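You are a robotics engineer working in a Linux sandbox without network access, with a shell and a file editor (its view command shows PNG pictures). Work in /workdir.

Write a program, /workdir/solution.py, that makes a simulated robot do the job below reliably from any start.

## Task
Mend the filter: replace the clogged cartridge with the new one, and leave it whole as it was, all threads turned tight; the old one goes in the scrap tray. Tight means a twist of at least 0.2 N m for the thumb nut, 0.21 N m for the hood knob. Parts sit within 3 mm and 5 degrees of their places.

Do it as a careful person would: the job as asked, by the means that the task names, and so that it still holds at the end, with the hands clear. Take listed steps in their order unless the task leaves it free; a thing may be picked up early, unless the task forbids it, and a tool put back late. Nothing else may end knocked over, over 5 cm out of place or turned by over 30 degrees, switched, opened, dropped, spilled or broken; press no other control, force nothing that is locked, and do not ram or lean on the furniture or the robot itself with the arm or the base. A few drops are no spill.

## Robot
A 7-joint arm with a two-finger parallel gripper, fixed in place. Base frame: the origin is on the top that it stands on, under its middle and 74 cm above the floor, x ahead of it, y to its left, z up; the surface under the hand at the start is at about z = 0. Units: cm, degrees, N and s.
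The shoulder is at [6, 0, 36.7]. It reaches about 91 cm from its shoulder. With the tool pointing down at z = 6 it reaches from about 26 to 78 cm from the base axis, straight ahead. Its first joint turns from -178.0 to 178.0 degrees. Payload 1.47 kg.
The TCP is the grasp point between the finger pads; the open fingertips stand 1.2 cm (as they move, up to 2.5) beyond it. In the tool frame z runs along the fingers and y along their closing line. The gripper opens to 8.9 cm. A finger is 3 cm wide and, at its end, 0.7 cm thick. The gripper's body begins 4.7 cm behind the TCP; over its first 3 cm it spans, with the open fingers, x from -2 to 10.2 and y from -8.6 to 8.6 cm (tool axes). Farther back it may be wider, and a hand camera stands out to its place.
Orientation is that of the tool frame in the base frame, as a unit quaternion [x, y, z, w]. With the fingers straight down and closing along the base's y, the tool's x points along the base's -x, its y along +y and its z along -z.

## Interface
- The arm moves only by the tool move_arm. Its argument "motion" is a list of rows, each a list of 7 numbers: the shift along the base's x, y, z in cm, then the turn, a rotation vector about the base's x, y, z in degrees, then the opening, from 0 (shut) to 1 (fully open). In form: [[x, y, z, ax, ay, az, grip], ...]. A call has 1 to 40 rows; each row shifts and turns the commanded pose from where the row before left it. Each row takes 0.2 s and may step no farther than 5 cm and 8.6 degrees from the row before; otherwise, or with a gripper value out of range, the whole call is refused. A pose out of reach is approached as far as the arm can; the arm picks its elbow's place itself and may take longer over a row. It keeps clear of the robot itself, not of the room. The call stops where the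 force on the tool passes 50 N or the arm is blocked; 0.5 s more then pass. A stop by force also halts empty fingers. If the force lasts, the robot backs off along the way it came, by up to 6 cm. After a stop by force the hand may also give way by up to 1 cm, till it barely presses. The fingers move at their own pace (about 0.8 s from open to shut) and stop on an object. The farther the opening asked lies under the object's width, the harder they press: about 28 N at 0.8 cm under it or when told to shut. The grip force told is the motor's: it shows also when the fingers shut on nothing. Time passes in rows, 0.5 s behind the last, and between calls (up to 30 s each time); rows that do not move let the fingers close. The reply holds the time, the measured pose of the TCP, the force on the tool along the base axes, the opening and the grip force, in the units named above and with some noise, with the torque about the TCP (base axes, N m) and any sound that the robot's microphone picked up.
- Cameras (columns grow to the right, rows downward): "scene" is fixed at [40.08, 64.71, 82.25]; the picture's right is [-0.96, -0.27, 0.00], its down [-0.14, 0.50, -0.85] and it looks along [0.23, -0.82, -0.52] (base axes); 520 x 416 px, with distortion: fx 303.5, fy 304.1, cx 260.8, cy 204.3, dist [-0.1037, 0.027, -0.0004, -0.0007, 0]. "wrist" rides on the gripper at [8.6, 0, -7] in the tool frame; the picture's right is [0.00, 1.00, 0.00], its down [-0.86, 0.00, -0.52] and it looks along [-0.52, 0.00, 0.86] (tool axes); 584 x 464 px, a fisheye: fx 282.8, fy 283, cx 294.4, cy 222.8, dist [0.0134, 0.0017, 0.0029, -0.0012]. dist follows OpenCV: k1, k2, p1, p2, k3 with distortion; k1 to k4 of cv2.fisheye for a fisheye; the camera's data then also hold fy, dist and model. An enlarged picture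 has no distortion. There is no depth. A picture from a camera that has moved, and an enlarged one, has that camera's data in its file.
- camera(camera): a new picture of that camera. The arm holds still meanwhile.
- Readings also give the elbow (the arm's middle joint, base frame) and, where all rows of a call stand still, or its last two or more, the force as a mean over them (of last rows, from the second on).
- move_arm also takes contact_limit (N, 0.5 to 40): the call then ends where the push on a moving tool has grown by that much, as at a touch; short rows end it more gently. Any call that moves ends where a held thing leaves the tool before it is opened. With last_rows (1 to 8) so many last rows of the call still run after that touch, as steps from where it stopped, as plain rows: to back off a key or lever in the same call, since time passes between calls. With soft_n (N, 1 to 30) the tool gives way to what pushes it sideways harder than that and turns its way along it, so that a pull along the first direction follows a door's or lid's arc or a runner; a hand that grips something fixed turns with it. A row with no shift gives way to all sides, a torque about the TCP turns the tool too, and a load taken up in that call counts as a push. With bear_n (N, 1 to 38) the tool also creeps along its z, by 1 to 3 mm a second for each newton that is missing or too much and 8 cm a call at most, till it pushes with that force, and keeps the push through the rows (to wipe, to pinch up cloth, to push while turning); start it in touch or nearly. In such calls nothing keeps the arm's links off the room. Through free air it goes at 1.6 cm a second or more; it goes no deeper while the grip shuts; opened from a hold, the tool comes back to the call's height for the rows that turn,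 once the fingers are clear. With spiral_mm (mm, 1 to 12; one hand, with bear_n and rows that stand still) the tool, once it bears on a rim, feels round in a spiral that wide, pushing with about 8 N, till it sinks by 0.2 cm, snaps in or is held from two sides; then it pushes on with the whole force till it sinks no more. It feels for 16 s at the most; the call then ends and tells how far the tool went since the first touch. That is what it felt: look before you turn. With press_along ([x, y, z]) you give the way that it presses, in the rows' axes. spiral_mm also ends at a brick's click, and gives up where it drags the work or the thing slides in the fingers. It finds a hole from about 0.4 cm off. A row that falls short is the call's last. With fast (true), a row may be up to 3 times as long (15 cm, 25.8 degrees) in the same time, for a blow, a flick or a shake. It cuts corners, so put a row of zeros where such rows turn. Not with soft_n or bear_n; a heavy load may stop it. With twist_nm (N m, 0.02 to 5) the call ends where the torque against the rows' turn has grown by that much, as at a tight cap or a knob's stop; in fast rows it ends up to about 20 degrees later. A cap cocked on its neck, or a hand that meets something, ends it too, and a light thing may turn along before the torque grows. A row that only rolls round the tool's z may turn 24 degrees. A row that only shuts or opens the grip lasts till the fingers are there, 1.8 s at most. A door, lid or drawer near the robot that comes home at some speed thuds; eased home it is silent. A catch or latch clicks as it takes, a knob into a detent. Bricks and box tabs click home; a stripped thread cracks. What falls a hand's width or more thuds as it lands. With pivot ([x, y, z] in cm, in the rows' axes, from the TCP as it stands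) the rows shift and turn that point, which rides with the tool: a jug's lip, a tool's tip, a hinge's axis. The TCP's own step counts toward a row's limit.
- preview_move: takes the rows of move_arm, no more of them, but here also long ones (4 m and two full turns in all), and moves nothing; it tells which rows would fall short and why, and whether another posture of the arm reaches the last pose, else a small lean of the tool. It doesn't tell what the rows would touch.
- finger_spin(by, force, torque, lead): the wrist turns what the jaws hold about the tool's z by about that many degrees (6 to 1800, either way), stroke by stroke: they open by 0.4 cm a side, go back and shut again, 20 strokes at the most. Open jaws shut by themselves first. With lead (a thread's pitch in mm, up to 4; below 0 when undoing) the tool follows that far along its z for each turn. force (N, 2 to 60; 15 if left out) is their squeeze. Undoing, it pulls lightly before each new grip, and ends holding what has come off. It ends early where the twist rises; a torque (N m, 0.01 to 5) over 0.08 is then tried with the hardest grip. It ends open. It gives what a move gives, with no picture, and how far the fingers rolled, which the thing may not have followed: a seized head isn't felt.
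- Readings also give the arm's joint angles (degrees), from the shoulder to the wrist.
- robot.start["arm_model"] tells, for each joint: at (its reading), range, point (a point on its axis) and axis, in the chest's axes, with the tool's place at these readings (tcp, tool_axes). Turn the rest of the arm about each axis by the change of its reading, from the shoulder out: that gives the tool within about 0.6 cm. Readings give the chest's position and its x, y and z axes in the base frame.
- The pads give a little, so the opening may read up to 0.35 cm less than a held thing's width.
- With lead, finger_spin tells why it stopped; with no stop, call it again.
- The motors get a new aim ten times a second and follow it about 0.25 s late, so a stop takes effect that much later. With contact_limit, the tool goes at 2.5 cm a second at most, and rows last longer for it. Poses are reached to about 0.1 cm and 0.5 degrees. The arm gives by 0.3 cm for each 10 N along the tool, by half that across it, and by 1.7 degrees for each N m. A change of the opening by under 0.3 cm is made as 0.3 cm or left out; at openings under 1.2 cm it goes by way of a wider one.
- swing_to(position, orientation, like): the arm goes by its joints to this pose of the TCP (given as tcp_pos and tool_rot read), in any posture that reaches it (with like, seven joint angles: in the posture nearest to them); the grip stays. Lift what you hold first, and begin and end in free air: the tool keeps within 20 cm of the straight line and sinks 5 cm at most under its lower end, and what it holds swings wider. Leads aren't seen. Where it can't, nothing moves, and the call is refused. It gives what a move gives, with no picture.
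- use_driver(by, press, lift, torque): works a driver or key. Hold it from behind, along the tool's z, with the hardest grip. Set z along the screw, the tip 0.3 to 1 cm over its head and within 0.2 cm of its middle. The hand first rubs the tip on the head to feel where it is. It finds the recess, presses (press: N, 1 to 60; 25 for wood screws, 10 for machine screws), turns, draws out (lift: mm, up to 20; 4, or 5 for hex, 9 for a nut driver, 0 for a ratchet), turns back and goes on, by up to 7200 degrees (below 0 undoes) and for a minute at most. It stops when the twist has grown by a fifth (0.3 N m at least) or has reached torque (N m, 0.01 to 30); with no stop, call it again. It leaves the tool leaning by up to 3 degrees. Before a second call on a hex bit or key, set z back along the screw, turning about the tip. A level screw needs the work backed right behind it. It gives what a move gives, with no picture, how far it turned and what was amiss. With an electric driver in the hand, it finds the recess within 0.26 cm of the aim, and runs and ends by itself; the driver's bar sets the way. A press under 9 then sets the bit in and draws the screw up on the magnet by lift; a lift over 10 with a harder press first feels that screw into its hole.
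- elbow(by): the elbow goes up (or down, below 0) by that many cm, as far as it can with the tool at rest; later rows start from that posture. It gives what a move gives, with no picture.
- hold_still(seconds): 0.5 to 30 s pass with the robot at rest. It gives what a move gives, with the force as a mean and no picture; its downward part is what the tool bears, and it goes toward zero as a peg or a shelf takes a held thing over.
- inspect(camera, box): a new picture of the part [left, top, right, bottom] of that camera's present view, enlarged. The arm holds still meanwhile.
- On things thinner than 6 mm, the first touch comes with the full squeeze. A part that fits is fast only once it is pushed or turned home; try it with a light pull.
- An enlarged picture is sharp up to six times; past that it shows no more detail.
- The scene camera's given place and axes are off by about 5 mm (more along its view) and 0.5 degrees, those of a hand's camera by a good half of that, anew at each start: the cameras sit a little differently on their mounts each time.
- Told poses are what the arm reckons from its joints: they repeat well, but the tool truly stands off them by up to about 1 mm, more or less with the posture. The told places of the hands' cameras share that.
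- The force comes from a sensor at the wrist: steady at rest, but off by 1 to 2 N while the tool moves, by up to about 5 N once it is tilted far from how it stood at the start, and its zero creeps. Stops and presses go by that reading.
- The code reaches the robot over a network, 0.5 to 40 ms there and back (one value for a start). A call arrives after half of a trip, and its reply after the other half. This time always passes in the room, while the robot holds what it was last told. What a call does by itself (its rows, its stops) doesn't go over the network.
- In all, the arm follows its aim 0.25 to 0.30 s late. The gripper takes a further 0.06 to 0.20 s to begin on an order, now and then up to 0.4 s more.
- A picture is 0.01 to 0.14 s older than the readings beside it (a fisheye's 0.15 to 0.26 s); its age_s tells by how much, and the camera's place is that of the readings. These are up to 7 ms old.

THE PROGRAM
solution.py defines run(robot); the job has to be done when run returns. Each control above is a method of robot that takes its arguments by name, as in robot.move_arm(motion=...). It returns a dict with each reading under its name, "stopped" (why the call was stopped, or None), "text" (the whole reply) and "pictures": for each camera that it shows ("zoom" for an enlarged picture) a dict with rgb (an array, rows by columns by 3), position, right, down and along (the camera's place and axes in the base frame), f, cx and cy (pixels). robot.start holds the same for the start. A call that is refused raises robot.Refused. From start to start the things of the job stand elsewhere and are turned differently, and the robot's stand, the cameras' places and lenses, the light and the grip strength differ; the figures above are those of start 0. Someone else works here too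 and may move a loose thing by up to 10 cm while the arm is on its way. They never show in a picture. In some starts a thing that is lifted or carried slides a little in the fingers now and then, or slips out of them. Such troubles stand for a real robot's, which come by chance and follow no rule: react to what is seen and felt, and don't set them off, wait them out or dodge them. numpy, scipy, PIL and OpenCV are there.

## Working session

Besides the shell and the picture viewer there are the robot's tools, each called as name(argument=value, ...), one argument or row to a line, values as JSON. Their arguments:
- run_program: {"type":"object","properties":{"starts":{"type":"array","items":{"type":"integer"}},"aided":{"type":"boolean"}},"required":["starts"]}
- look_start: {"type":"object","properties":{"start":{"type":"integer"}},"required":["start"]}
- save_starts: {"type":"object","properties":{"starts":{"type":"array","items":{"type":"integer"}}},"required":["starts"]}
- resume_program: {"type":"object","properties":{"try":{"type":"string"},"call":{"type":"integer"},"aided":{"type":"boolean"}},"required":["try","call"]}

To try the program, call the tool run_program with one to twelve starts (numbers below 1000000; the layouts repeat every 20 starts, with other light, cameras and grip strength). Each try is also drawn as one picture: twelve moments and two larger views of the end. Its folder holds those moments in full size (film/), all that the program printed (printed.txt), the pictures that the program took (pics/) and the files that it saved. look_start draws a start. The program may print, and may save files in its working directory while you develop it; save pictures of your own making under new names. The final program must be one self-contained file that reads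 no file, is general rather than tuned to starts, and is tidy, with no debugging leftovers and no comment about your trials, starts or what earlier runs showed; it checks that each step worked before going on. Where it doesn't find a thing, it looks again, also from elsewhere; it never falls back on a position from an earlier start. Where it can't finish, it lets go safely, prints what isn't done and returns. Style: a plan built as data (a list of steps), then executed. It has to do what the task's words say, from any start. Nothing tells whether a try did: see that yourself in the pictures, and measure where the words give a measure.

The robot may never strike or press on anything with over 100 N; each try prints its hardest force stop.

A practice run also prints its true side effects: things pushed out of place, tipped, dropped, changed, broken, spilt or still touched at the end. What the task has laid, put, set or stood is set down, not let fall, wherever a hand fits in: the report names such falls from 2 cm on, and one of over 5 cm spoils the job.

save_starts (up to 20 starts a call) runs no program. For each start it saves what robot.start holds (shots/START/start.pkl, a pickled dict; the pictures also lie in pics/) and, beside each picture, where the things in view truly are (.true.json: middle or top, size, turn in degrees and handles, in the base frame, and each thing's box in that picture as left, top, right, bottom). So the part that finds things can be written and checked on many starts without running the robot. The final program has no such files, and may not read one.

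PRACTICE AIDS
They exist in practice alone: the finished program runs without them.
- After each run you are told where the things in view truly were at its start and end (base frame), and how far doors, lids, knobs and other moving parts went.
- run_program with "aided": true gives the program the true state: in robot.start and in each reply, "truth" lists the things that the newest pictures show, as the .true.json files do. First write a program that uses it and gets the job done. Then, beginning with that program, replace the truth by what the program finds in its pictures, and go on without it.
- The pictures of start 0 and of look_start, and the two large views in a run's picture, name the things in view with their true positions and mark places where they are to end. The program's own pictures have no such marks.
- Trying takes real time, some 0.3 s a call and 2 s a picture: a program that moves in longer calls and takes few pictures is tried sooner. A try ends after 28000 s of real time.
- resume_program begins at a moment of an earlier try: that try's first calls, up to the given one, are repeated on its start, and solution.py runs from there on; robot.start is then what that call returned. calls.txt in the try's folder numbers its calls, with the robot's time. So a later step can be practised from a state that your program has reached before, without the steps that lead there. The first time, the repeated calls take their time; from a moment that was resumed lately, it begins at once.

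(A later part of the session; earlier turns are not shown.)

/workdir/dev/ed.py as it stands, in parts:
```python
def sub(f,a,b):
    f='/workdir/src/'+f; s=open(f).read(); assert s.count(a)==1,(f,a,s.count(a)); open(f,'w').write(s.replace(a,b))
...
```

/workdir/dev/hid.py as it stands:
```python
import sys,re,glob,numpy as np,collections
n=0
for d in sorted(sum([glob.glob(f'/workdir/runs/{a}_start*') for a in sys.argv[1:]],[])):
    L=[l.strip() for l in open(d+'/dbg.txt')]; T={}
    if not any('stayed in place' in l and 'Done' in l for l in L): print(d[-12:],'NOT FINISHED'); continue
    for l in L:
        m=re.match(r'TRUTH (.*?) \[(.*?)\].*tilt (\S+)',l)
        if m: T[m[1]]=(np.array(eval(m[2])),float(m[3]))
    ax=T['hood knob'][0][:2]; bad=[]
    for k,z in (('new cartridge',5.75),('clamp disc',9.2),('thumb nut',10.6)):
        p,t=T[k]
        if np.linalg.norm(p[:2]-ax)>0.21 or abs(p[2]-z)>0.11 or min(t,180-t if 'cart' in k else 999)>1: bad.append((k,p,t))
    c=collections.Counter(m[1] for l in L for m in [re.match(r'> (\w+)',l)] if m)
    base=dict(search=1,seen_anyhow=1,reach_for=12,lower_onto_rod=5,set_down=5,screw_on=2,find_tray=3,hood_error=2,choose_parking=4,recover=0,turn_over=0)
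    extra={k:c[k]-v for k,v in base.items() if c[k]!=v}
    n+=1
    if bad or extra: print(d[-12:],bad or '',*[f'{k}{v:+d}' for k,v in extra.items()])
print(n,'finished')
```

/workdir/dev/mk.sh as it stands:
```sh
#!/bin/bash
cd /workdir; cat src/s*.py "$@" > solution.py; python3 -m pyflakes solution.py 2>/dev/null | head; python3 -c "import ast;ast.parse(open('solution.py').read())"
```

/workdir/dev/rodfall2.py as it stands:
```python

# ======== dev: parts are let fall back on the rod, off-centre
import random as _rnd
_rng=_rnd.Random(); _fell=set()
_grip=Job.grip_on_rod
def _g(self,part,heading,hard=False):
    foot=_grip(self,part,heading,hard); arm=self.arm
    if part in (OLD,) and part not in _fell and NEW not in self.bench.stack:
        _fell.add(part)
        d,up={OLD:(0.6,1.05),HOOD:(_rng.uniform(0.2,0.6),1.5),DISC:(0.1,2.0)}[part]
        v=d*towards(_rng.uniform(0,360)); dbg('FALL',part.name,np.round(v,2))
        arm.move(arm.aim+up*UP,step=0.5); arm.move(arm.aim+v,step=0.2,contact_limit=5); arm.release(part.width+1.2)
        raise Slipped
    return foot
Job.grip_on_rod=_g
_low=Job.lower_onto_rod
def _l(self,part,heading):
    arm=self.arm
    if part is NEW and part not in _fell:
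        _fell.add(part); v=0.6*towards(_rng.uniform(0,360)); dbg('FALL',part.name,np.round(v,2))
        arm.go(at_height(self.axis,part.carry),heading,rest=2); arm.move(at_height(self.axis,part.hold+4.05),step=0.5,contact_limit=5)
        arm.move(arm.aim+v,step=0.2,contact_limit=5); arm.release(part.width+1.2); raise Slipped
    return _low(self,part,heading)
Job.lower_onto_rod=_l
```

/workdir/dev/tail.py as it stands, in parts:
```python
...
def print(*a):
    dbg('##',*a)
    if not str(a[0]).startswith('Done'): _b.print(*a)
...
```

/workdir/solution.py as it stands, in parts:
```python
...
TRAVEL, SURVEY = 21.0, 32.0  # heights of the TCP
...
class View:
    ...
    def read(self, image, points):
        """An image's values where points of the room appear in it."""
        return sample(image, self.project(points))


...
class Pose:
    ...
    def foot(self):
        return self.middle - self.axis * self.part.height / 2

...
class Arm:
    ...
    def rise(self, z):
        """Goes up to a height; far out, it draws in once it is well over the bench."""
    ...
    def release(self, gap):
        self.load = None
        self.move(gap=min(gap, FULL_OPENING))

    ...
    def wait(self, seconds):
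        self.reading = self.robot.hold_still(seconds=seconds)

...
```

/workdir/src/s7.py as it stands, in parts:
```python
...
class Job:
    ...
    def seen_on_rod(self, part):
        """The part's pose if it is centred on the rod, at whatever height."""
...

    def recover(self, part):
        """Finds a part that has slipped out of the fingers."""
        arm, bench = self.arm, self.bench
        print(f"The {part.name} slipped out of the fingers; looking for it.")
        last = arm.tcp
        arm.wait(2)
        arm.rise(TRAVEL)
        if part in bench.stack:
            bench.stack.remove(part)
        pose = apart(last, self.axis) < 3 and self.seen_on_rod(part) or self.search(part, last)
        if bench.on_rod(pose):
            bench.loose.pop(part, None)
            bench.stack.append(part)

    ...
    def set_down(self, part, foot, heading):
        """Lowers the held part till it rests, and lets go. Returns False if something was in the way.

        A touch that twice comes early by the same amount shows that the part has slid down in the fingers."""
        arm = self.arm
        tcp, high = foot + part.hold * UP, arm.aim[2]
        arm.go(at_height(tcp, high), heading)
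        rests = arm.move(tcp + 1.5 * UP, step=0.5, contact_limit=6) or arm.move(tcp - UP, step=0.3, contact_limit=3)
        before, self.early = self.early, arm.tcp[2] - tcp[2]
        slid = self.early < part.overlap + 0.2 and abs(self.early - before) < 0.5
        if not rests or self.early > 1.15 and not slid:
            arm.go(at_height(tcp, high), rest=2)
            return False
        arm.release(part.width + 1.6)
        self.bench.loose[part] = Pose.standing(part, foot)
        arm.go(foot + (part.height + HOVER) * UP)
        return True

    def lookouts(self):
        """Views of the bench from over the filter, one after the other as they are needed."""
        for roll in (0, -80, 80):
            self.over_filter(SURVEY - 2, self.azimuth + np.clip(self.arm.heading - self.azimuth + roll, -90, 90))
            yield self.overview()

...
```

```bash
cd /workdir && python3 - <<'E'
exec(open('dev/ed.py').read())
sub('s7.py','''    def recover(self, part):
        """Finds a part that has slipped out of the fingers."""
        arm, bench = self.arm, self.bench
        print(f"The {part.name} slipped out of the fingers; looking for it.")
        last = arm.tcp
        arm.wait(2)
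        arm.rise(TRAVEL)
''','''    def recover(self, part):
        """Finds a part that has slipped out of the fingers, once it has come to rest."""
        print(f"The {part.name} slipped out of the fingers; looking for it.")
        self.arm.wait(2)
        self.find_again(part)

    def find_again(self, part):
        """Looks for a part that was last at the hand, and notes whether it is on the rod or loose."""
        arm, bench = self.arm, self.bench
        last = arm.tcp
        arm.rise(TRAVEL)
''')
sub('s7.py','''                arm.release(part.width + 1.6)
            except Slipped:
                self.recover(part)
            if part in bench.stack:
                pose = self.seen_on_rod(part)
                if pose and pose.foot[2] < part.seat + 0.3:
                    return
                if not pose:
                    self.recover(part)
        raise''','''                arm.release(part.width + 1.6)
                pose = self.seen_on_rod(part)
                if not pose:
                    self.find_again(part)
            except Slipped:
                self.recover(part)
                pose = part in bench.stack and self.seen_on_rod(part)
            if pose and pose.foot[2] < part.seat + 0.3:
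                return
        raise''')
E
diff <(cat dev/src_v7/s*.py) <(cat src/s*.py); dev/mk.sh dev/tail.py dev/rodfall2.py; tail -3 solution.py
```

```text
1047a1048,1052
>     def halfway_on(self, part):
>         """The middle one of the poses that a part can have on the rod."""
>         foot = (part.seat + ROD_TOP) / 2 if part.height < 3 else part.seat + 0.8
>         return Pose.standing(part, at_height(self.axis, foot))
> 
1383c1388
<         """The part's pose if it is on the rod, at whatever height."""
---
>         """The part's pose if it is centred on the rod, at whatever height."""
1385,1386c1390
<         middle = (part.seat + ROD_TOP) / 2 if part.height < 3 else part.seat + 0.8
<         pose = Pose.standing(part, at_height(self.axis, middle))
---
>         pose = self.bench.halfway_on(part)
1388c1392
<         pose, share, _ = fit_shifted(pose, view, UP[None], middle - part.seat + 0.3)
---
>         pose, share, _ = fit_shifted(pose, view, UP[None], pose.foot[2] - part.seat + 0.3)
1423,1424c1427
<         """Finds a part that has slipped out of the fingers."""
<         arm, bench = self.arm, self.bench
---
>         """Finds a part that has slipped out of the fingers, once it has come to rest."""
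1425a1429,1434
>         self.arm.wait(2)
>         self.find_again(part)
> 
>     def find_again(self, part):
>         """Looks for a part that was last at the hand, and notes whether it is on the rod or loose."""
>         arm, bench = self.arm, self.bench
1427d1435
<         arm.wait(2)
1460,1461c1468,1470
<             pose = self.seen_on_rod(part)
<             if pose:
---
>             centred = self.seen_on_rod(part)
>             pose = centred or self.seen_anyhow(part, self.bench.halfway_on(part).middle, TRAVEL)
>             if centred or pose and self.bench.on_rod(pose):
1463c1472,1473
<                 if self.reach_for(part, Grasp(at_height(self.axis, foot + part.hold), heading, part.width), hard):
---
>                 tcp = at_height(self.axis if centred else pose.middle, foot + part.hold)
>                 if self.reach_for(part, Grasp(tcp, heading, part.width), hard):
1476a1487,1495
>     def comes_free(self, part):
>         """Whether a light pull lifts the held part off its thread. If not, the hand goes back."""
>         arm, tcp = self.arm, self.arm.aim
>         arm.grip(part.width)
>         if not arm.move(tcp + 0.7 * UP, step=0.12, contact_limit=5):
>             return True
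>         arm.move(tcp)
>         return False
> 
1478c1497
<         """Undoes a part by half turns, until a light pull lifts it."""
---
>         """Undoes a part by half turns, until it comes free."""
1483,1489c1502,1504
<             tcp = at_height(self.axis, foot + part.hold)
<             arm.move(tcp, self.azimuth + 90)
<             if foot > part.seat + 0.42:
<                 arm.grip(part.width)
<                 if not arm.move(tcp + 0.7 * UP, step=0.12, contact_limit=5):
<                     return
<                 arm.move(tcp)
---
>             arm.move(at_height(self.axis, foot + part.hold), self.azimuth + 90)
>             if foot > part.seat + 0.42 and self.comes_free(part):
>                 return
1698a1714,1727
>     def start_thread(self, part):
>         """Gives the held part its first half turn. Returns whether the thread has caught it."""
>         arm = self.arm
>         arm.move(arm.aim - part.pitch / 2 * UP, self.azimuth - 90, twist_nm=0.12)
>         return not self.comes_free(part)
> 
>     def take_back(self, part):
>         """Lifts a part that did not go on. One with a thread is set down, to be gripped afresh in its middle."""
>         arm = self.arm
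>         arm.grip(part.width)
>         arm.go(at_height(arm.aim, part.carry), step=1.0)
>         if part.pitch:
>             self.park(part, self.choose_parking(part))
> 
1709c1738
<                 down = self.work_down(part, offset, depth)
---
>                 down = self.work_down(part, offset, depth) and (not part.pitch or self.start_thread(part))
1711,1712c1740
<                     arm.grip(part.width)
<                     arm.go(at_height(arm.aim, part.carry), step=1.0)
---
>                     self.take_back(part)
1718,1720d1745
<             except Slipped:
<                 self.recover(part)
<             if part in bench.stack:
1722,1723d1746
<                 if pose and pose.foot[2] < part.seat + 0.3:
<                     return
1725c1748,1753
<                     self.recover(part)
---
>                     self.find_again(part)
>             except Slipped:
>                 self.recover(part)
>                 pose = part in bench.stack and self.seen_on_rod(part)
>             if pose and pose.foot[2] < part.seat + 0.3:
>                 return
1731c1759
<         tcp = arm.aim
---
>         z = arm.aim[2]
1733,1735d1760
<             tcp = at_height(tcp, max(tcp[2] - part.pitch / 2, part.seat + part.hold - 0.05))
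<             if arm.move(tcp, self.azimuth - 90, twist_nm=0.12) and stroke >= 7:
<                 return True
1737c1762,1764
<             tcp = at_height(self.axis, tcp[2])
---
>             z = max(z - part.pitch / 2, part.seat + part.hold - 0.05)
>             if arm.move(at_height(self.axis, z), self.azimuth - 90, twist_nm=0.12) and stroke >= 6:
>                 return True
1786c1813
<             if abs(error) < 4:
---
>             if abs(error) < 3.5:
        arm.move(arm.aim+v,step=0.2,contact_limit=5); arm.release(part.width+1.2); raise Slipped
    return _low(self,part,heading)
Job.lower_onto_rod=_l
```

run_program(
  starts=[208,209],
  aided=true,
)

```text
start 208: the program ran to its end; ended at 972 s after 636 calls; force stops 0; side effects: none; picture: runs/061_start208/film.png
truly, at the start (base frame, cm): new cartridge middle [41.9, 5.5, 2.8], turned -76.0 degrees; filter hood middle [51.0, -7.0, 7.6], turned 180.0 degrees; hood knob middle [51.0, -7.0, 13.1], turned 180.0 degrees; scrap top [34.5, -5.5, 0.4], turned 180.0 degrees; leaflet middle [25.1, -31.9, 13.3], turned -174.0 degrees
truly, at the end (base frame, cm): filter hood middle [51.0, -7.0, 7.6], turned 178.0 degrees; hood knob middle [51.0, -7.0, 13.1], turned -112.0 degrees; clogged cartridge middle [33.7, -5.6, 3.2], turned -175.0 degrees; scrap top [34.5, -5.5, 0.4], turned 180.0 degrees; scrap tray middle [34.5, -5.5, 1.5], turned 180.0 degrees; leaflet middle [25.1, -31.9, 13.3], turned -174.0 degrees
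The clogged cartridge slipped out of the fingers; looking for it.
The new cartridge slipped out of the fingers; looking for it.

start 209: the program ran to its end; ended at 1070 s after 683 calls; force stops 0; side effects: none; picture: runs/061_start209/film.png
truly, at the start (base frame, cm): new cartridge middle [55.8, -9.0, 2.8], turned 162.0 degrees; filter hood middle [46.0, -12.0, 7.6], turned 180.0 degrees; hood knob middle [46.0, -12.0, 13.1], turned 180.0 degrees; scrap top [29.5, -10.5, 0.4], turned 180.0 degrees; scrap tray middle [29.5, -10.5, 1.5], turned 180.0 degrees; leaflet middle [13.6, -35.4, 13.3], turned 160.0 degrees
truly, at the end (base frame, cm): filter hood middle [46.0, -12.0, 7.6], turned 178.0 degrees; hood knob middle [46.0, -12.0, 13.1], turned 62.0 degrees; clogged cartridge middle [29.1, -10.6, 3.2], turned 174.0 degrees; scrap top [29.5, -10.5, 0.4], turned 180.0 degrees; scrap tray middle [29.5, -10.5, 1.5], turned 180.0 degrees
The clogged cartridge slipped out of the fingers; looking for it.
The new cartridge slipped out of the fingers; looking for it.
```

```bash
cd /workdir && python3 dev/hid.py 061; dev/mk.sh; cp solution.py dev/solution_clean_v8.py; rm -rf dev/src_v8; cp -r src dev/src_v8; wc -l solution.py; tail -22 solution.py; awk 'length>120' solution.py | wc -l; grep -n -i -E 'truth|dbg|pickle|open\(|trial|start [0-9]' solution.py; python3 - <<'E'
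import ast,re
s=open('/workdir/solution.py').read()
t=ast.parse(s)
names=[n.name for n in ast.walk(t) if isinstance(n,(ast.FunctionDef,ast.ClassDef))]
print([n for n in names if len(re.findall(r'\b'+n+r'\b',s))<2])
consts=set(re.findall(r'\b[A-Z][A-Z_]+\b',s)); print([c for c in consts if len(re.findall(r'\b'+c+r'\b',s))<2])
E
```

```text
061_start208  seen_anyhow+1 reach_for+2 find_tray+1 recover+2
061_start209  search+1 seen_anyhow+3 reach_for+2 find_tray+1 recover+2
2 finished
1870 solution.py
    ("put on the hood", Job.put_on, HOOD),
    ("turn the hood as it was", Job.align_hood),
    ("screw on the hood knob", Job.put_on, KNOB),
    ("tighten the hood knob", Job.tighten, KNOB),
    ("see that the hood has stayed in place", Job.check_hood),
]


def run(robot):
    job = Job(robot)
    for number, (name, step, *arguments) in enumerate(PLAN):
        try:
            step(job, *arguments)
        except Exception as reason:
            left = "; ".join(entry[0] for entry in PLAN[number:])
            print(f"Stopped: {reason}. Not done: {left}.")
            break
        print("Done:", name)
    try:
        job.withdraw()
    except (Trouble, Slipped, robot.Refused) as reason:
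        print(f"The hand could not be taken clear: {reason}.")
0
['run', '__str__']
['ZYX', 'BORDER_REPLICATE', 'INTER_LINEAR', 'MORPH_CLOSE']
```

run_program(
  starts=[220,221,222,223,224,225,226,227,228,229,230,231],
)

```text
start 220: the program ran to its end; ended at 878 s after 589 calls; force stops 0; side effects: none; picture: runs/062_start220/film.png
truly, at the start (base frame, cm): new cartridge middle [56.0, -16.3, 2.8], turned 97.0 degrees; filter hood middle [46.0, -12.0, 7.6], turned 180.0 degrees; hood knob middle [46.0, -12.0, 13.1], turned 180.0 degrees; scrap top [29.5, -10.5, 0.4], turned 180.0 degrees
truly, at the end (base frame, cm): filter hood middle [46.0, -12.0, 7.6], turned 180.0 degrees; hood knob middle [46.0, -12.0, 13.1], turned -139.0 degrees; clogged cartridge middle [29.1, -10.4, 3.2], turned -177.0 degrees; scrap top [29.5, -10.5, 0.4], turned 180.0 degrees; scrap tray middle [29.5, -10.5, 1.5], turned 180.0 degrees; leaflet middle [20.7, -29.2, 13.3], turned -177.0 degrees
Done: find the filter
Done: find the scrap tray and the new cartridge
Done: take off the hood knob
Done: take off the hood
Done: take off the thumb nut
Done: take off the clamp disc
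Done: put the clogged cartridge in the scrap tray
Done: put on the new cartridge
Done: put on the clamp disc
Done: screw on the thumb nut
Done: tighten the thumb nut
Done: put on the hood
Done: turn the hood as it was
Done: screw on the hood knob
Done: tighten the hood knob
Done: see that the hood has stayed in place

start 221: the program ran to its end; ended at 898 s after 579 calls; force stops 0; side effects: none; picture: runs/062_start221/film.png
truly, at the start (base frame, cm): new cartridge middle [54.3, 10.8, 2.8], turned 86.0 degrees; filter hood middle [56.0, -7.0, 7.6], turned 180.0 degrees; hood knob middle [56.0, -7.0, 13.1], turned 180.0 degrees; scrap top [39.5, -5.5, 0.4], turned 180.0 degrees; leaflet middle [19.8, -25.3, 13.3], turned 171.0 degrees
truly, at the end (base frame, cm): filter hood middle [56.0, -7.1, 7.6], turned -180.0 degrees; hood knob middle [56.0, -7.0, 13.1], turned 67.0 degrees; clogged cartridge middle [39.1, -5.5, 3.2], turned -174.0 degrees; scrap top [39.5, -5.5, 0.4], turned 180.0 degrees; scrap tray middle [39.5, -5.5, 1.5], turned 180.0 degrees
Done: find the filter
Done: find the scrap tray and the new cartridge
Done: take off the hood knob
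Done: take off the hood
Done: take off the thumb nut
Done: take off the clamp disc
Done: put the clogged cartridge in the scrap tray
Done: put on the new cartridge
Done: put on the clamp disc
Done: screw on the thumb nut
Done: tighten the thumb nut
Done: put on the hood
Done: turn the hood as it was
Done: screw on the hood knob
Done: tighten the hood knob
Done: see that the hood has stayed in place

start 222: the program ran to its end; ended at 897 s after 584 calls; force stops 0; side effects: none; picture: runs/062_start222/film.png
truly, at the start (base frame, cm): new cartridge middle [38.6, 13.4, 2.8], turned 55.0 degrees; filter hood middle [41.0, 3.0, 7.6], turned 180.0 degrees; hood knob middle [41.0, 3.0, 13.1], turned 180.0 degrees; scrap top [24.5, 4.5, 0.4], turned 180.0 degrees; leaflet middle [25.1, -27.1, 13.3], turned 163.0 degrees
truly, at the end (base frame, cm): filter hood middle [41.0, 3.0, 7.6], turned 178.0 degrees; hood knob middle [41.0, 3.0, 13.1], turned -113.0 degrees; clogged cartridge middle [27.4, 5.6, 3.2], turned -168.0 degrees; scrap top [24.5, 4.5, 0.4], turned 180.0 degrees; scrap tray middle [24.5, 4.5, 1.5], turned 180.0 degrees; leaflet middle [25.1, -27.1, 13.3], turned 163.0 degrees
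Done: find the filter
Done: find the scrap tray and the new cartridge
Done: take off the hood knob
Done: take off the hood
Done: take off the thumb nut
Done: take off the clamp disc
Done: put the clogged cartridge in the scrap tray
Done: put on the new cartridge
Done: put on the clamp disc
Done: screw on the thumb nut
Done: tighten the thumb nut
Done: put on the hood
Done: turn the hood as it was
Done: screw on the hood knob
Done: tighten the hood knob
Done: see that the hood has stayed in place

start 223: the program ran to its end; ended at 986 s after 624 calls; force stops 0; side effects: none; picture: runs/062_start223/film.png
truly, at the start (base frame, cm): new cartridge middle [46.7, -7.8, 2.8], turned -89.0 degrees; filter hood middle [41.0, -17.0, 7.6], turned 180.0 degrees; hood knob middle [41.0, -17.0, 13.1], turned 180.0 degrees; scrap top [24.5, -15.5, 0.4], turned 180.0 degrees; scrap tray middle [24.5, -15.5, 1.5], turned 180.0 degrees; leaflet middle [16.2, -34.6, 13.3], turned 179.0 degrees
truly, at the end (base frame, cm): filter hood middle [41.0, -17.0, 7.6], turned -179.0 degrees; hood knob middle [41.0, -17.0, 13.1], turned 55.0 degrees; clogged cartridge middle [24.4, -15.5, 3.2], turned 177.0 degrees; scrap top [24.5, -15.5, 0.4], turned 180.0 degrees; scrap tray middle [24.5, -15.5, 1.5], turned 180.0 degrees; leaflet middle [16.2, -34.6, 13.3], turned 179.0 degrees
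Done: find the filter
Done: find the scrap tray and the new cartridge
Done: take off the hood knob
Done: take off the hood
Done: take off the thumb nut
Done: take off the clamp disc
Done: put the clogged cartridge in the scrap tray
Done: put on the new cartridge
Done: put on the clamp disc
Done: screw on the thumb nut
Done: tighten the thumb nut
Done: put on the hood
Done: turn the hood as it was
Done: screw on the hood knob
Done: tighten the hood knob
Done: see that the hood has stayed in place

start 224: the program ran to its end; ended at 903 s after 589 calls; force stops 0; side effects: none; picture: runs/062_start224/film.png
truly, at the start (base frame, cm): new cartridge middle [37.4, -43.1, 2.8], turned -167.0 degrees; filter hood middle [43.1, -33.2, 7.6], turned -45.0 degrees; hood knob middle [43.1, -33.2, 13.1], turned -45.0 degrees; scrap top [53.7, -46.0, 0.4], turned -45.0 degrees
truly, at the end (base frame, cm): filter hood middle [43.1, -33.3, 7.6], turned -45.0 degrees; hood knob middle [43.1, -33.2, 13.1], turned -164.0 degrees; clogged cartridge middle [54.2, -46.2, 3.2], turned -166.0 degrees; scrap top [53.7, -46.0, 0.4], turned -45.0 degrees; scrap tray middle [53.7, -46.0, 1.5], turned -45.0 degrees; leaflet middle [78.6, -42.4, 13.3], turned -44.0 degrees
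Done: find the filter
Done: find the scrap tray and the new cartridge
Done: take off the hood knob
Done: take off the hood
Done: take off the thumb nut
Done: take off the clamp disc
Done: put the clogged cartridge in the scrap tray
Done: put on the new cartridge
Done: put on the clamp disc
Done: screw on the thumb nut
Done: tighten the thumb nut
Done: put on the hood
Done: turn the hood as it was
Done: screw on the hood knob
Done: tighten the hood knob
Done: see that the hood has stayed in place

start 225: the program ran to its end; ended at 911 s after 601 calls; force stops 0; side effects: none; picture: runs/062_start225/film.png
truly, at the start (base frame, cm): new cartridge middle [60.2, -17.0, 2.8], turned 104.0 degrees; filter hood middle [46.0, -12.0, 7.6], turned 180.0 degrees; hood knob middle [46.0, -12.0, 13.1], turned 180.0 degrees; scrap top [29.5, -10.5, 0.4], turned 180.0 degrees; scrap tray middle [29.5, -10.5, 1.5], turned 180.0 degrees; leaflet middle [18.1, -43.9, 13.3], turned 163.0 degrees
truly, at the end (base frame, cm): filter hood middle [46.0, -12.0, 7.6], turned 180.0 degrees; hood knob middle [46.0, -12.0, 13.1], turned 44.0 degrees; clogged cartridge middle [29.1, -10.3, 3.2], turned -175.0 degrees; scrap top [29.5, -10.5, 0.4], turned 180.0 degrees; scrap tray middle [29.5, -10.5, 1.5], turned 180.0 degrees
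Done: find the filter
Done: find the scrap tray and the new cartridge
Done: take off the hood knob
Done: take off the hood
Done: take off the thumb nut
Done: take off the clamp disc
The clogged cartridge slipped out of the fingers; looking for it.
Done: put the clogged cartridge in the scrap tray
Done: put on the new cartridge
Done: put on the clamp disc
Done: screw on the thumb nut
Done: tighten the thumb nut
Done: put on the hood
Done: turn the hood as it was
Done: screw on the hood knob
Done: tighten the hood knob
Done: see that the hood has stayed in place

start 226: the program ran to its end; ended at 865 s after 576 calls; force stops 0; side effects: none; picture: runs/062_start226/film.png
truly, at the start (base frame, cm): new cartridge middle [64.0, -16.3, 2.8], turned -172.0 degrees; filter hood middle [46.0, -17.0, 7.6], turned 180.0 degrees; hood knob middle [46.0, -17.0, 13.1], turned 180.0 degrees; scrap top [29.5, -15.5, 0.4], turned 180.0 degrees; leaflet middle [26.7, -48.2, 13.3], turned 169.0 degrees; scrap tray middle [29.5, -15.5, 1.5], turned 180.0 degrees
truly, at the end (base frame, cm): filter hood middle [46.0, -17.0, 7.6], turned 179.0 degrees; hood knob middle [46.0, -17.0, 13.1], turned 24.0 degrees; clogged cartridge middle [29.2, -15.4, 3.2], turned 177.0 degrees; scrap top [29.5, -15.5, 0.4], turned 180.0 degrees; scrap tray middle [29.5, -15.5, 1.5], turned 180.0 degrees; leaflet middle [26.7, -48.2, 13.3], turned 169.0 degrees
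Done: find the filter
Done: find the scrap tray and the new cartridge
Done: take off the hood knob
Done: take off the hood
Done: take off the thumb nut
Done: take off the clamp disc
Done: put the clogged cartridge in the scrap tray
Done: put on the new cartridge
Done: put on the clamp disc
Done: screw on the thumb nut
Done: tighten the thumb nut
Done: put on the hood
Done: turn the hood as it was
Done: screw on the hood knob
Done: tighten the hood knob
Done: see that the hood has stayed in place

start 227: the program ran to its end; ended at 876 s after 568 calls; force stops 0; side effects: none; picture: runs/062_start227/film.png
truly, at the start (base frame, cm): new cartridge middle [52.0, 7.3, 2.8], turned -42.0 degrees; filter hood middle [51.0, -12.0, 7.6], turned 180.0 degrees; hood knob middle [51.0, -12.0, 13.1], turned 180.0 degrees; scrap top [34.5, -10.5, 0.4], turned 180.0 degrees; scrap tray middle [34.5, -10.5, 1.5], turned 180.0 degrees; leaflet middle [21.4, -33.9, 13.3], turned -163.0 degrees
truly, at the end (base frame, cm): filter hood middle [51.0, -12.0, 7.6], turned 179.0 degrees; hood knob middle [51.0, -12.0, 13.1], turned 62.0 degrees; clogged cartridge middle [34.2, -10.2, 3.2], turned -179.0 degrees; scrap top [34.5, -10.5, 0.4], turned 180.0 degrees; scrap tray middle [34.5, -10.5, 1.5], turned 180.0 degrees; leaflet middle [21.4, -33.9, 13.3], turned -163.0 degrees
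Done: find the filter
Done: find the scrap tray and the new cartridge
Done: take off the hood knob
Done: take off the hood
Done: take off the thumb nut
Done: take off the clamp disc
Done: put the clogged cartridge in the scrap tray
Done: put on the new cartridge
Done: put on the clamp disc
Done: screw on the thumb nut
Done: tighten the thumb nut
Done: put on the hood
Done: turn the hood as it was
Done: screw on the hood knob
Done: tighten the hood knob
Done: see that the hood has stayed in place

start 228: the program ran to its end; ended at 921 s after 585 calls; force stops 0; side effects: none; picture: runs/062_start228/film.png
truly, at the start (base frame, cm): new cartridge middle [41.9, 5.5, 2.8], turned -76.0 degrees; filter hood middle [51.0, -7.0, 7.6], turned 180.0 degrees; hood knob middle [51.0, -7.0, 13.1], turned 180.0 degrees; scrap top [34.5, -5.5, 0.4], turned 180.0 degrees; leaflet middle [25.1, -31.9, 13.3], turned -174.0 degrees
truly, at the end (base frame, cm): filter hood middle [51.0, -7.0, 7.6], turned -180.0 degrees; hood knob middle [51.0, -7.0, 13.1], turned -113.0 degrees; clogged cartridge middle [34.2, -5.4, 3.2], turned 178.0 degrees; scrap top [34.5, -5.5, 0.4], turned 180.0 degrees; scrap tray middle [34.5, -5.5, 1.5], turned 180.0 degrees; leaflet middle [25.1, -31.9, 13.3], turned -174.0 degrees
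Done: find the filter
Done: find the scrap tray and the new cartridge
Done: take off the hood knob
Done: take off the hood
Done: take off the thumb nut
Done: take off the clamp disc
Done: put the clogged cartridge in the scrap tray
Done: put on the new cartridge
Done: put on the clamp disc
Done: screw on the thumb nut
Done: tighten the thumb nut
Done: put on the hood
Done: turn the hood as it was
Done: screw on the hood knob
Done: tighten the hood knob
Done: see that the hood has stayed in place

start 229: the program ran to its end; ended at 890 s after 579 calls; force stops 0; side effects: none; picture: runs/062_start229/film.png
truly, at the start (base frame, cm): new cartridge middle [55.8, -9.0, 2.8], turned 162.0 degrees; filter hood middle [46.0, -12.0, 7.6], turned 180.0 degrees; hood knob middle [46.0, -12.0, 13.1], turned 180.0 degrees; scrap top [29.5, -10.5, 0.4], turned 180.0 degrees; scrap tray middle [29.5, -10.5, 1.5], turned 180.0 degrees
truly, at the end (base frame, cm): filter hood middle [46.0, -12.0, 7.6], turned -180.0 degrees; hood knob middle [46.0, -12.0, 13.1], turned 51.0 degrees; clogged cartridge middle [29.1, -10.4, 3.2], turned -178.0 degrees; scrap top [29.5, -10.5, 0.4], turned 180.0 degrees; scrap tray middle [29.5, -10.5, 1.5], turned 180.0 degrees
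Done: find the filter
Done: find the scrap tray and the new cartridge
Done: take off the hood knob
Done: take off the hood
Done: take off the thumb nut
Done: take off the clamp disc
Done: put the clogged cartridge in the scrap tray
Done: put on the new cartridge
Done: put on the clamp disc
Done: screw on the thumb nut
Done: tighten the thumb nut
Done: put on the hood
Done: turn the hood as it was
Done: screw on the hood knob
Done: tighten the hood knob
Done: see that the hood has stayed in place

start 230: the program ran to its end; ended at 907 s after 593 calls; force stops 0; side effects: none; picture: runs/062_start230/film.png
truly, at the start (base frame, cm): new cartridge middle [59.3, -21.5, 2.8], turned 29.0 degrees; filter hood middle [46.0, -17.0, 7.6], turned 180.0 degrees; hood knob middle [46.0, -17.0, 13.1], turned 180.0 degrees; scrap top [29.5, -15.5, 0.4], turned 180.0 degrees; leaflet middle [22.2, -46.0, 13.3], turned -165.0 degrees; scrap tray middle [29.5, -15.5, 1.5], turned 180.0 degrees
truly, at the end (base frame, cm): filter hood middle [46.0, -17.1, 7.6], turned 180.0 degrees; hood knob middle [46.0, -17.0, 13.1], turned 20.0 degrees; clogged cartridge middle [29.1, -15.3, 3.2], turned -175.0 degrees; scrap top [29.5, -15.5, 0.4], turned 180.0 degrees; scrap tray middle [29.5, -15.5, 1.5], turned 180.0 degrees; leaflet middle [22.2, -46.0, 13.3], turned -165.0 degrees
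Done: find the filter
Done: find the scrap tray and the new cartridge
Done: take off the hood knob
Done: take off the hood
Done: take off the thumb nut
Done: take off the clamp disc
Done: put the clogged cartridge in the scrap tray
Done: put on the new cartridge
Done: put on the clamp disc
Done: screw on the thumb nut
Done: tighten the thumb nut
Done: put on the hood
Done: turn the hood as it was
Done: screw on the hood knob
Done: tighten the hood knob
Done: see that the hood has stayed in place

start 231: the program ran to its end; ended at 973 s after 616 calls; force stops 0; side effects: none; picture: runs/062_start231/film.png
truly, at the start (base frame, cm): new cartridge middle [63.8, -21.0, 2.8], turned -167.0 degrees; filter hood middle [46.0, -17.0, 7.6], turned 180.0 degrees; hood knob middle [46.0, -17.0, 13.1], turned 180.0 degrees; scrap top [29.5, -15.5, 0.4], turned 180.0 degrees; leaflet middle [14.8, -39.4, 13.3], turned 168.0 degrees; scrap tray middle [29.5, -15.5, 1.5], turned 180.0 degrees
truly, at the end (base frame, cm): filter hood middle [46.0, -17.0, 7.6], turned 180.0 degrees; hood knob middle [46.0, -17.0, 13.1], turned 63.0 degrees; clogged cartridge middle [29.1, -15.3, 3.2], turned 176.0 degrees; scrap top [29.5, -15.5, 0.4], turned 180.0 degrees; scrap tray middle [29.5, -15.5, 1.5], turned 180.0 degrees; leaflet middle [14.8, -39.4, 13.3], turned 168.0 degrees
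Done: find the filter
Done: find the scrap tray and the new cartridge
Done: take off the hood knob
Done: take off the hood
Done: take off the thumb nut
Done: take off the clamp disc
Done: put the clogged cartridge in the scrap tray
Done: put on the new cartridge
Done: put on the clamp disc
Done: screw on the thumb nut
Done: tighten the thumb nut
Done: put on the hood
Done: turn the hood as it was
Done: screw on the hood knob
Done: tighten the hood knob
Done: see that the hood has stayed in place
```

run_program(
  starts=[232,233,234,235,236,237,238,239,240,241,242,243],
)

```text
start 232: the program ran to its end; ended at 872 s after 585 calls; force stops 0; side effects: none; picture: runs/063_start232/film.png
truly, at the start (base frame, cm): new cartridge middle [75.4, 11.6, 2.8], turned 16.0 degrees; filter hood middle [56.0, -2.0, 7.6], turned 180.0 degrees; hood knob middle [56.0, -2.0, 13.1], turned 180.0 degrees; scrap top [39.5, -0.5, 0.4], turned 180.0 degrees; scrap tray middle [39.5, -0.5, 1.5], turned 180.0 degrees; leaflet middle [28.1, -29.3, 13.3], turned 168.0 degrees
truly, at the end (base frame, cm): filter hood middle [56.0, -2.0, 7.6], turned -180.0 degrees; hood knob middle [56.0, -2.0, 13.1], turned 73.0 degrees; clogged cartridge middle [39.2, -0.2, 3.2], turned -180.0 degrees; scrap top [39.5, -0.5, 0.4], turned 180.0 degrees; scrap tray middle [39.5, -0.5, 1.5], turned 180.0 degrees
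Done: find the filter
Done: find the scrap tray and the new cartridge
Done: take off the hood knob
Done: take off the hood
Done: take off the thumb nut
Done: take off the clamp disc
Done: put the clogged cartridge in the scrap tray
Done: put on the new cartridge
Done: put on the clamp disc
Done: screw on the thumb nut
Done: tighten the thumb nut
Done: put on the hood
Done: turn the hood as it was
Done: screw on the hood knob
Done: tighten the hood knob
Done: see that the hood has stayed in place

start 233: the program ran to its end; ended at 912 s after 589 calls; force stops 0; side effects: none; picture: runs/063_start233/film.png
truly, at the start (base frame, cm): new cartridge middle [62.4, -5.4, 2.8], turned 96.0 degrees; filter hood middle [51.0, 3.0, 7.6], turned 180.0 degrees; hood knob middle [51.0, 3.0, 13.1], turned 180.0 degrees; scrap top [34.5, 4.5, 0.4], turned 180.0 degrees; leaflet middle [25.2, -23.7, 13.3], turned -177.0 degrees; scrap tray middle [34.5, 4.5, 1.5], turned 180.0 degrees
truly, at the end (base frame, cm): filter hood middle [51.0, 3.0, 7.6], turned 179.0 degrees; hood knob middle [51.0, 3.0, 13.1], turned -113.0 degrees; clogged cartridge middle [34.3, 4.5, 3.2], turned 176.0 degrees; scrap top [34.5, 4.5, 0.4], turned 180.0 degrees; scrap tray middle [34.5, 4.5, 1.5], turned 180.0 degrees; leaflet middle [25.2, -23.7, 13.3], turned -177.0 degrees
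Done: find the filter
Done: find the scrap tray and the new cartridge
Done: take off the hood knob
Done: take off the hood
Done: take off the thumb nut
Done: take off the clamp disc
Done: put the clogged cartridge in the scrap tray
Done: put on the new cartridge
Done: put on the clamp disc
Done: screw on the thumb nut
Done: tighten the thumb nut
Done: put on the hood
Done: turn the hood as it was
Done: screw on the hood knob
Done: tighten the hood knob
Done: see that the hood has stayed in place

start 234: the program ran to its end; ended at 887 s after 577 calls; force stops 0; side effects: none; picture: runs/063_start234/film.png
truly, at the start (base frame, cm): new cartridge middle [56.1, -15.2, 2.8], turned -157.0 degrees; filter hood middle [46.0, -7.0, 7.6], turned 180.0 degrees; hood knob middle [46.0, -7.0, 13.1], turned 180.0 degrees; scrap top [29.5, -5.5, 0.4], turned 180.0 degrees; leaflet middle [24.4, -41.8, 13.3], turned -172.0 degrees; scrap tray middle [29.5, -5.5, 1.5], turned 180.0 degrees
truly, at the end (base frame, cm): filter hood middle [46.0, -7.0, 7.6], turned -179.0 degrees; hood knob middle [46.0, -7.0, 13.1], turned 54.0 degrees; clogged cartridge middle [29.1, -5.5, 3.2], turned -167.0 degrees; scrap top [29.5, -5.5, 0.4], turned 180.0 degrees; scrap tray middle [29.5, -5.5, 1.5], turned 180.0 degrees
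Done: find the filter
Done: find the scrap tray and the new cartridge
Done: take off the hood knob
Done: take off the hood
Done: take off the thumb nut
Done: take off the clamp disc
Done: put the clogged cartridge in the scrap tray
Done: put on the new cartridge
Done: put on the clamp disc
Done: screw on the thumb nut
Done: tighten the thumb nut
Done: put on the hood
Done: turn the hood as it was
Done: screw on the hood knob
Done: tighten the hood knob
Done: see that the hood has stayed in place

start 235: the program ran to its end; ended at 875 s after 575 calls; force stops 0; side effects: none; picture: runs/063_start235/film.png
truly, at the start (base frame, cm): new cartridge middle [69.3, 15.8, 2.8], turned 120.0 degrees; filter hood middle [56.0, -2.0, 7.6], turned -180.0 degrees; hood knob middle [56.0, -2.0, 13.1], turned -180.0 degrees; scrap top [39.5, -0.5, 0.4], turned -180.0 degrees; scrap tray middle [39.5, -0.5, 1.5], turned -180.0 degrees; leaflet middle [32.7, -21.7, 13.3], turned 176.0 degrees
truly, at the end (base frame, cm): filter hood middle [56.0, -2.0, 7.6], turned -179.0 degrees; hood knob middle [56.0, -2.0, 13.1], turned 64.0 degrees; clogged cartridge middle [39.3, -0.5, 3.2], turned 177.0 degrees; scrap top [39.5, -0.5, 0.4], turned 180.0 degrees; scrap tray middle [39.5, -0.5, 1.5], turned 180.0 degrees; leaflet middle [32.7, -21.7, 13.3], turned 176.0 degrees
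Done: find the filter
Done: find the scrap tray and the new cartridge
Done: take off the hood knob
Done: take off the hood
Done: take off the thumb nut
Done: take off the clamp disc
Done: put the clogged cartridge in the scrap tray
Done: put on the new cartridge
Done: put on the clamp disc
Done: screw on the thumb nut
Done: tighten the thumb nut
Done: put on the hood
Done: turn the hood as it was
Done: screw on the hood knob
Done: tighten the hood knob
Done: see that the hood has stayed in place

start 236: the program ran to its end; ended at 860 s after 573 calls; force stops 0; side effects: none; picture: runs/063_start236/film.png
truly, at the start (base frame, cm): new cartridge middle [49.2, -17.9, 2.8], turned 161.0 degrees; filter hood middle [46.0, -7.0, 7.6], turned 180.0 degrees; hood knob middle [46.0, -7.0, 13.1], turned 180.0 degrees; scrap top [29.5, -5.5, 0.4], turned 180.0 degrees; scrap tray middle [29.5, -5.5, 1.5], turned 180.0 degrees
truly, at the end (base frame, cm): filter hood middle [46.0, -7.0, 7.6], turned 180.0 degrees; hood knob middle [46.0, -7.0, 13.1], turned 57.0 degrees; clogged cartridge middle [29.3, -5.2, 3.2], turned -176.0 degrees; scrap top [29.5, -5.5, 0.4], turned 180.0 degrees; scrap tray middle [29.5, -5.5, 1.5], turned 180.0 degrees
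Done: find the filter
Done: find the scrap tray and the new cartridge
Done: take off the hood knob
Done: take off the hood
Done: take off the thumb nut
Done: take off the clamp disc
Done: put the clogged cartridge in the scrap tray
Done: put on the new cartridge
Done: put on the clamp disc
Done: screw on the thumb nut
Done: tighten the thumb nut
Done: put on the hood
Done: turn the hood as it was
Done: screw on the hood knob
Done: tighten the hood knob
Done: see that the hood has stayed in place

start 237: the program ran to its end; ended at 882 s after 575 calls; force stops 0; side effects: none; picture: runs/063_start237/film.png
truly, at the start (base frame, cm): new cartridge middle [41.9, -16.3, 2.8], turned 125.0 degrees; filter hood middle [51.0, -7.0, 7.6], turned 180.0 degrees; hood knob middle [51.0, -7.0, 13.1], turned 180.0 degrees; scrap top [34.5, -5.5, 0.4], turned 180.0 degrees; leaflet middle [32.7, -42.1, 13.3], turned 173.0 degrees; scrap tray middle [34.5, -5.5, 1.5], turned 180.0 degrees
truly, at the end (base frame, cm): filter hood middle [51.0, -7.0, 7.6], turned 180.0 degrees; hood knob middle [51.0, -7.0, 13.1], turned -100.0 degrees; clogged cartridge middle [34.4, -5.5, 3.2], turned 176.0 degrees; scrap top [34.5, -5.5, 0.4], turned 180.0 degrees; scrap tray middle [34.5, -5.5, 1.5], turned 180.0 degrees
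Done: find the filter
Done: find the scrap tray and the new cartridge
Done: take off the hood knob
Done: take off the hood
Done: take off the thumb nut
Done: take off the clamp disc
Done: put the clogged cartridge in the scrap tray
Done: put on the new cartridge
Done: put on the clamp disc
Done: screw on the thumb nut
Done: tighten the thumb nut
Done: put on the hood
Done: turn the hood as it was
Done: screw on the hood knob
Done: tighten the hood knob
Done: see that the hood has stayed in place

start 238: the program ran to its end; ended at 1151 s after 723 calls; force stops 0; side effects: none; picture: runs/063_start238/film.png
truly, at the start (base frame, cm): new cartridge middle [68.8, -24.4, 2.8], turned -30.0 degrees; filter hood middle [56.0, -17.0, 7.6], turned 180.0 degrees; hood knob middle [56.0, -17.0, 13.1], turned 180.0 degrees; scrap top [39.5, -15.5, 0.4], turned 180.0 degrees; scrap tray middle [39.5, -15.5, 1.5], turned 180.0 degrees; leaflet middle [20.3, -33.4, 13.3], turned 180.0 degrees
truly, at the end (base frame, cm): filter hood middle [56.0, -17.1, 7.6], turned 180.0 degrees; hood knob middle [56.0, -17.0, 13.1], turned 50.0 degrees; clogged cartridge middle [39.2, -15.4, 3.2], turned -176.0 degrees; scrap top [39.5, -15.5, 0.4], turned 180.0 degrees; scrap tray middle [39.5, -15.5, 1.5], turned 180.0 degrees
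Done: find the filter
Done: find the scrap tray and the new cartridge
Done: take off the hood knob
Done: take off the hood
Done: take off the thumb nut
Done: take off the clamp disc
Done: put the clogged cartridge in the scrap tray
Done: put on the new cartridge
Done: put on the clamp disc
Done: screw on the thumb nut
Done: tighten the thumb nut
The filter hood slipped out of the fingers; looking for it.
Done: put on the hood
Done: turn the hood as it was
Done: screw on the hood knob
Done: tighten the hood knob
Done: see that the hood has stayed in place

start 239: the program ran to its end; ended at 894 s after 583 calls; force stops 0; side effects: none; picture: runs/063_start239/film.png
truly, at the start (base frame, cm): new cartridge middle [65.1, -0.1, 2.8], turned 126.0 degrees; filter hood middle [46.0, -17.0, 7.6], turned 180.0 degrees; hood knob middle [46.0, -17.0, 13.1], turned 180.0 degrees; scrap top [29.5, -15.5, 0.4], turned 180.0 degrees
truly, at the end (base frame, cm): filter hood middle [46.0, -17.1, 7.6], turned -180.0 degrees; hood knob middle [46.0, -17.0, 13.1], turned 20.0 degrees; clogged cartridge middle [29.3, -15.3, 3.2], turned 177.0 degrees; scrap top [29.5, -15.5, 0.4], turned 180.0 degrees; scrap tray middle [29.5, -15.5, 1.5], turned 180.0 degrees; leaflet middle [29.0, -43.9, 13.3], turned 162.0 degrees
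Done: find the filter
Done: find the scrap tray and the new cartridge
Done: take off the hood knob
Done: take off the hood
Done: take off the thumb nut
Done: take off the clamp disc
Done: put the clogged cartridge in the scrap tray
Done: put on the new cartridge
Done: put on the clamp disc
Done: screw on the thumb nut
Done: tighten the thumb nut
Done: put on the hood
Done: turn the hood as it was
Done: screw on the hood knob
Done: tighten the hood knob
Done: see that the hood has stayed in place

start 240: the program ran to its end; ended at 955 s after 617 calls; force stops 0; side effects: none; picture: runs/063_start240/film.png
truly, at the start (base frame, cm): new cartridge middle [56.0, -16.3, 2.8], turned 97.0 degrees; filter hood middle [46.0, -12.0, 7.6], turned 180.0 degrees; hood knob middle [46.0, -12.0, 13.1], turned 180.0 degrees; scrap top [29.5, -10.5, 0.4], turned 180.0 degrees; leaflet middle [20.7, -29.2, 13.3], turned -177.0 degrees; scrap tray middle [29.5, -10.5, 1.5], turned 180.0 degrees
truly, at the end (base frame, cm): filter hood middle [46.0, -12.0, 7.6], turned 179.0 degrees; hood knob middle [46.0, -12.0, 13.1], turned -14.0 degrees; clogged cartridge middle [29.4, -10.2, 3.2], turned -167.0 degrees; scrap top [29.5, -10.5, 0.4], turned 180.0 degrees; scrap tray middle [29.5, -10.5, 1.5], turned 180.0 degrees; leaflet middle [20.7, -29.2, 13.3], turned -177.0 degrees
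Done: find the filter
Done: find the scrap tray and the new cartridge
Done: take off the hood knob
Done: take off the hood
Done: take off the thumb nut
Done: take off the clamp disc
Done: put the clogged cartridge in the scrap tray
Done: put on the new cartridge
Done: put on the clamp disc
Done: screw on the thumb nut
Done: tighten the thumb nut
Done: put on the hood
Done: turn the hood as it was
Done: screw on the hood knob
Done: tighten the hood knob
Done: see that the hood has stayed in place

start 241: the program ran to its end; ended at 962 s after 628 calls; force stops 0; side effects: none; picture: runs/063_start241/film.png
truly, at the start (base frame, cm): new cartridge middle [54.3, 10.8, 2.8], turned 86.0 degrees; filter hood middle [56.0, -7.0, 7.6], turned 180.0 degrees; hood knob middle [56.0, -7.0, 13.1], turned 180.0 degrees; scrap top [39.5, -5.5, 0.4], turned 180.0 degrees; leaflet middle [19.8, -25.3, 13.3], turned 171.0 degrees; scrap tray middle [39.5, -5.5, 1.5], turned 180.0 degrees
truly, at the end (base frame, cm): filter hood middle [56.0, -7.0, 7.6], turned -180.0 degrees; hood knob middle [56.0, -7.0, 13.1], turned -160.0 degrees; clogged cartridge middle [39.2, -5.3, 3.2], turned 176.0 degrees; scrap top [39.5, -5.5, 0.4], turned 180.0 degrees; scrap tray middle [39.5, -5.5, 1.5], turned 180.0 degrees
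Done: find the filter
Done: find the scrap tray and the new cartridge
Done: take off the hood knob
Done: take off the hood
The thumb nut slipped out of the fingers; looking for it.
Done: take off the thumb nut
Done: take off the clamp disc
Done: put the clogged cartridge in the scrap tray
Done: put on the new cartridge
Done: put on the clamp disc
Done: screw on the thumb nut
Done: tighten the thumb nut
Done: put on the hood
Done: turn the hood as it was
Done: screw on the hood knob
Done: tighten the hood knob
Done: see that the hood has stayed in place

start 242: the program ran to its end; ended at 885 s after 569 calls; force stops 0; side effects: none; picture: runs/063_start242/film.png
truly, at the start (base frame, cm): new cartridge middle [38.6, 13.4, 2.8], turned 55.0 degrees; filter hood middle [41.0, 3.0, 7.6], turned 180.0 degrees; hood knob middle [41.0, 3.0, 13.1], turned 180.0 degrees; scrap top [24.5, 4.5, 0.4], turned 180.0 degrees; leaflet middle [25.1, -27.1, 13.3], turned 163.0 degrees
truly, at the end (base frame, cm): filter hood middle [41.0, 3.0, 7.6], turned 179.0 degrees; hood knob middle [41.0, 3.0, 13.1], turned 71.0 degrees; clogged cartridge middle [27.7, 5.0, 3.2], turned -176.0 degrees; scrap top [24.5, 4.5, 0.4], turned 180.0 degrees; scrap tray middle [24.5, 4.5, 1.5], turned 180.0 degrees; leaflet middle [25.1, -27.1, 13.3], turned 163.0 degrees
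Done: find the filter
Done: find the scrap tray and the new cartridge
Done: take off the hood knob
Done: take off the hood
Done: take off the thumb nut
Done: take off the clamp disc
Done: put the clogged cartridge in the scrap tray
Done: put on the new cartridge
Done: put on the clamp disc
Done: screw on the thumb nut
Done: tighten the thumb nut
Done: put on the hood
Done: turn the hood as it was
Done: screw on the hood knob
Done: tighten the hood knob
Done: see that the hood has stayed in place

start 243: the program ran to its end; ended at 1891 s after 1017 calls; force stops 1, the hardest at 50 N; side effects: none; picture: runs/063_start243/film.png
truly, at the start (base frame, cm): new cartridge middle [46.7, -7.8, 2.8], turned -89.0 degrees; filter hood middle [41.0, -17.0, 7.6], turned 180.0 degrees; hood knob middle [41.0, -17.0, 13.1], turned 180.0 degrees; scrap top [24.5, -15.5, 0.4], turned 180.0 degrees; scrap tray middle [24.5, -15.5, 1.5], turned 180.0 degrees; leaflet middle [16.2, -34.6, 13.3], turned 179.0 degrees
truly, at the end (base frame, cm): new cartridge middle [46.7, -7.8, 2.8], turned -89.0 degrees; clamp disc middle [41.0, -17.0, 9.2], turned 180.0 degrees; filter hood middle [45.0, -39.0, 2.9], turned -32.0 degrees; thumb nut middle [41.0, -17.0, 10.6], turned 180.0 degrees; hood knob middle [51.3, -18.8, 1.0], turned -43.0 degrees; clogged cartridge middle [41.0, -17.0, 5.8], turned 180.0 degrees; scrap top [24.5, -15.5, 0.4], turned 180.0 degrees; leaflet middle [16.2, -34.6, 13.3], turned 179.0 degrees; scrap tray middle [24.5, -15.5, 1.5], turned 180.0 degrees
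Done: find the filter
Done: find the scrap tray and the new cartridge
Done: take off the hood knob
The filter hood slipped out of the fingers; looking for it.
Stopped: the filter hood could not be picked up upright. Not done: take off the hood; take off the thumb nut; take off the clamp disc; put the clogged cartridge in the scrap tray; put on the new cartridge; put on the clamp disc; screw on the thumb nut; tighten the thumb nut; put on the hood; turn the hood as it was; screw on the hood knob; tighten the hood knob; see that the hood has stayed in place.
```

```bash
cd /workdir && cat dev/inner.py dev/tq.py; python3 dev/inner.py 062; cp /tmp/inner.png /tmp/inner62.png; python3 dev/tq.py 062 2>&1 | tail -15
```

```text
import glob,json,sys,cv2,numpy as np
tiles=[]
for d in sorted(glob.glob(f'/workdir/runs/{sys.argv[1]}_start*')):
    best=None
    for f in sorted(glob.glob(d+'/pics/*_zoom.png'),key=lambda f:int(f.split('/')[-1].split('_')[0])):
        im=cv2.imread(f); h,w=im.shape[:2]
        c=np.log(im[int(.25*h):int(.55*h),int(.38*w):int(.62*w)].astype(float)+8)
        brass=((c[...,2]-c[...,0])>0.55)&((c[...,1]-(c[...,2]+c[...,0])/2)>0.1)
        if brass.mean()>0.3: best=im
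    t=cv2.resize(best,(320,320),interpolation=cv2.INTER_AREA); cv2.putText(t,d.split('start')[1],(5,20),0,0.7,(0,0,255),2); tiles.append(t)
while len(tiles)%4: tiles.append(0*tiles[0])
cv2.imwrite('/tmp/inner.png',np.vstack([np.hstack(tiles[i:i+4]) for i in range(0,len(tiles),4)]))
import sys,re,glob,numpy as np
for d in sorted(sum([glob.glob(f'/workdir/runs/{a}_start*') for a in sys.argv[1:]],[])):
    cur=None
    for l in open(d+'/dbg.txt'):
        s=l.strip()
        if s.startswith('## Done: screw on'): cur=[]; name=s.split()[-1]; continue
        if cur is not None and s.startswith('. '):
            m=re.search(r'Tz (\S+) o \S+ (\S+)',s)
            if m and float(m[2])>20: cur.append(m[1][1:] if m[1][0]=='0' else m[1])
        if cur is not None and s.startswith('## '):
            print(d[-2:],name.ljust(4),' '.join(cur[-14:])); cur=None
Traceback (most recent call last):
  File "/workdir/dev/tq.py", line 4, in <module>
    for l in open(d+'/dbg.txt'):
             ~~~~^^^^^^^^^^^^^^
FileNotFoundError: [Errno 2] No such file or directory: '/workdir/runs/062_start220/dbg.txt'
```

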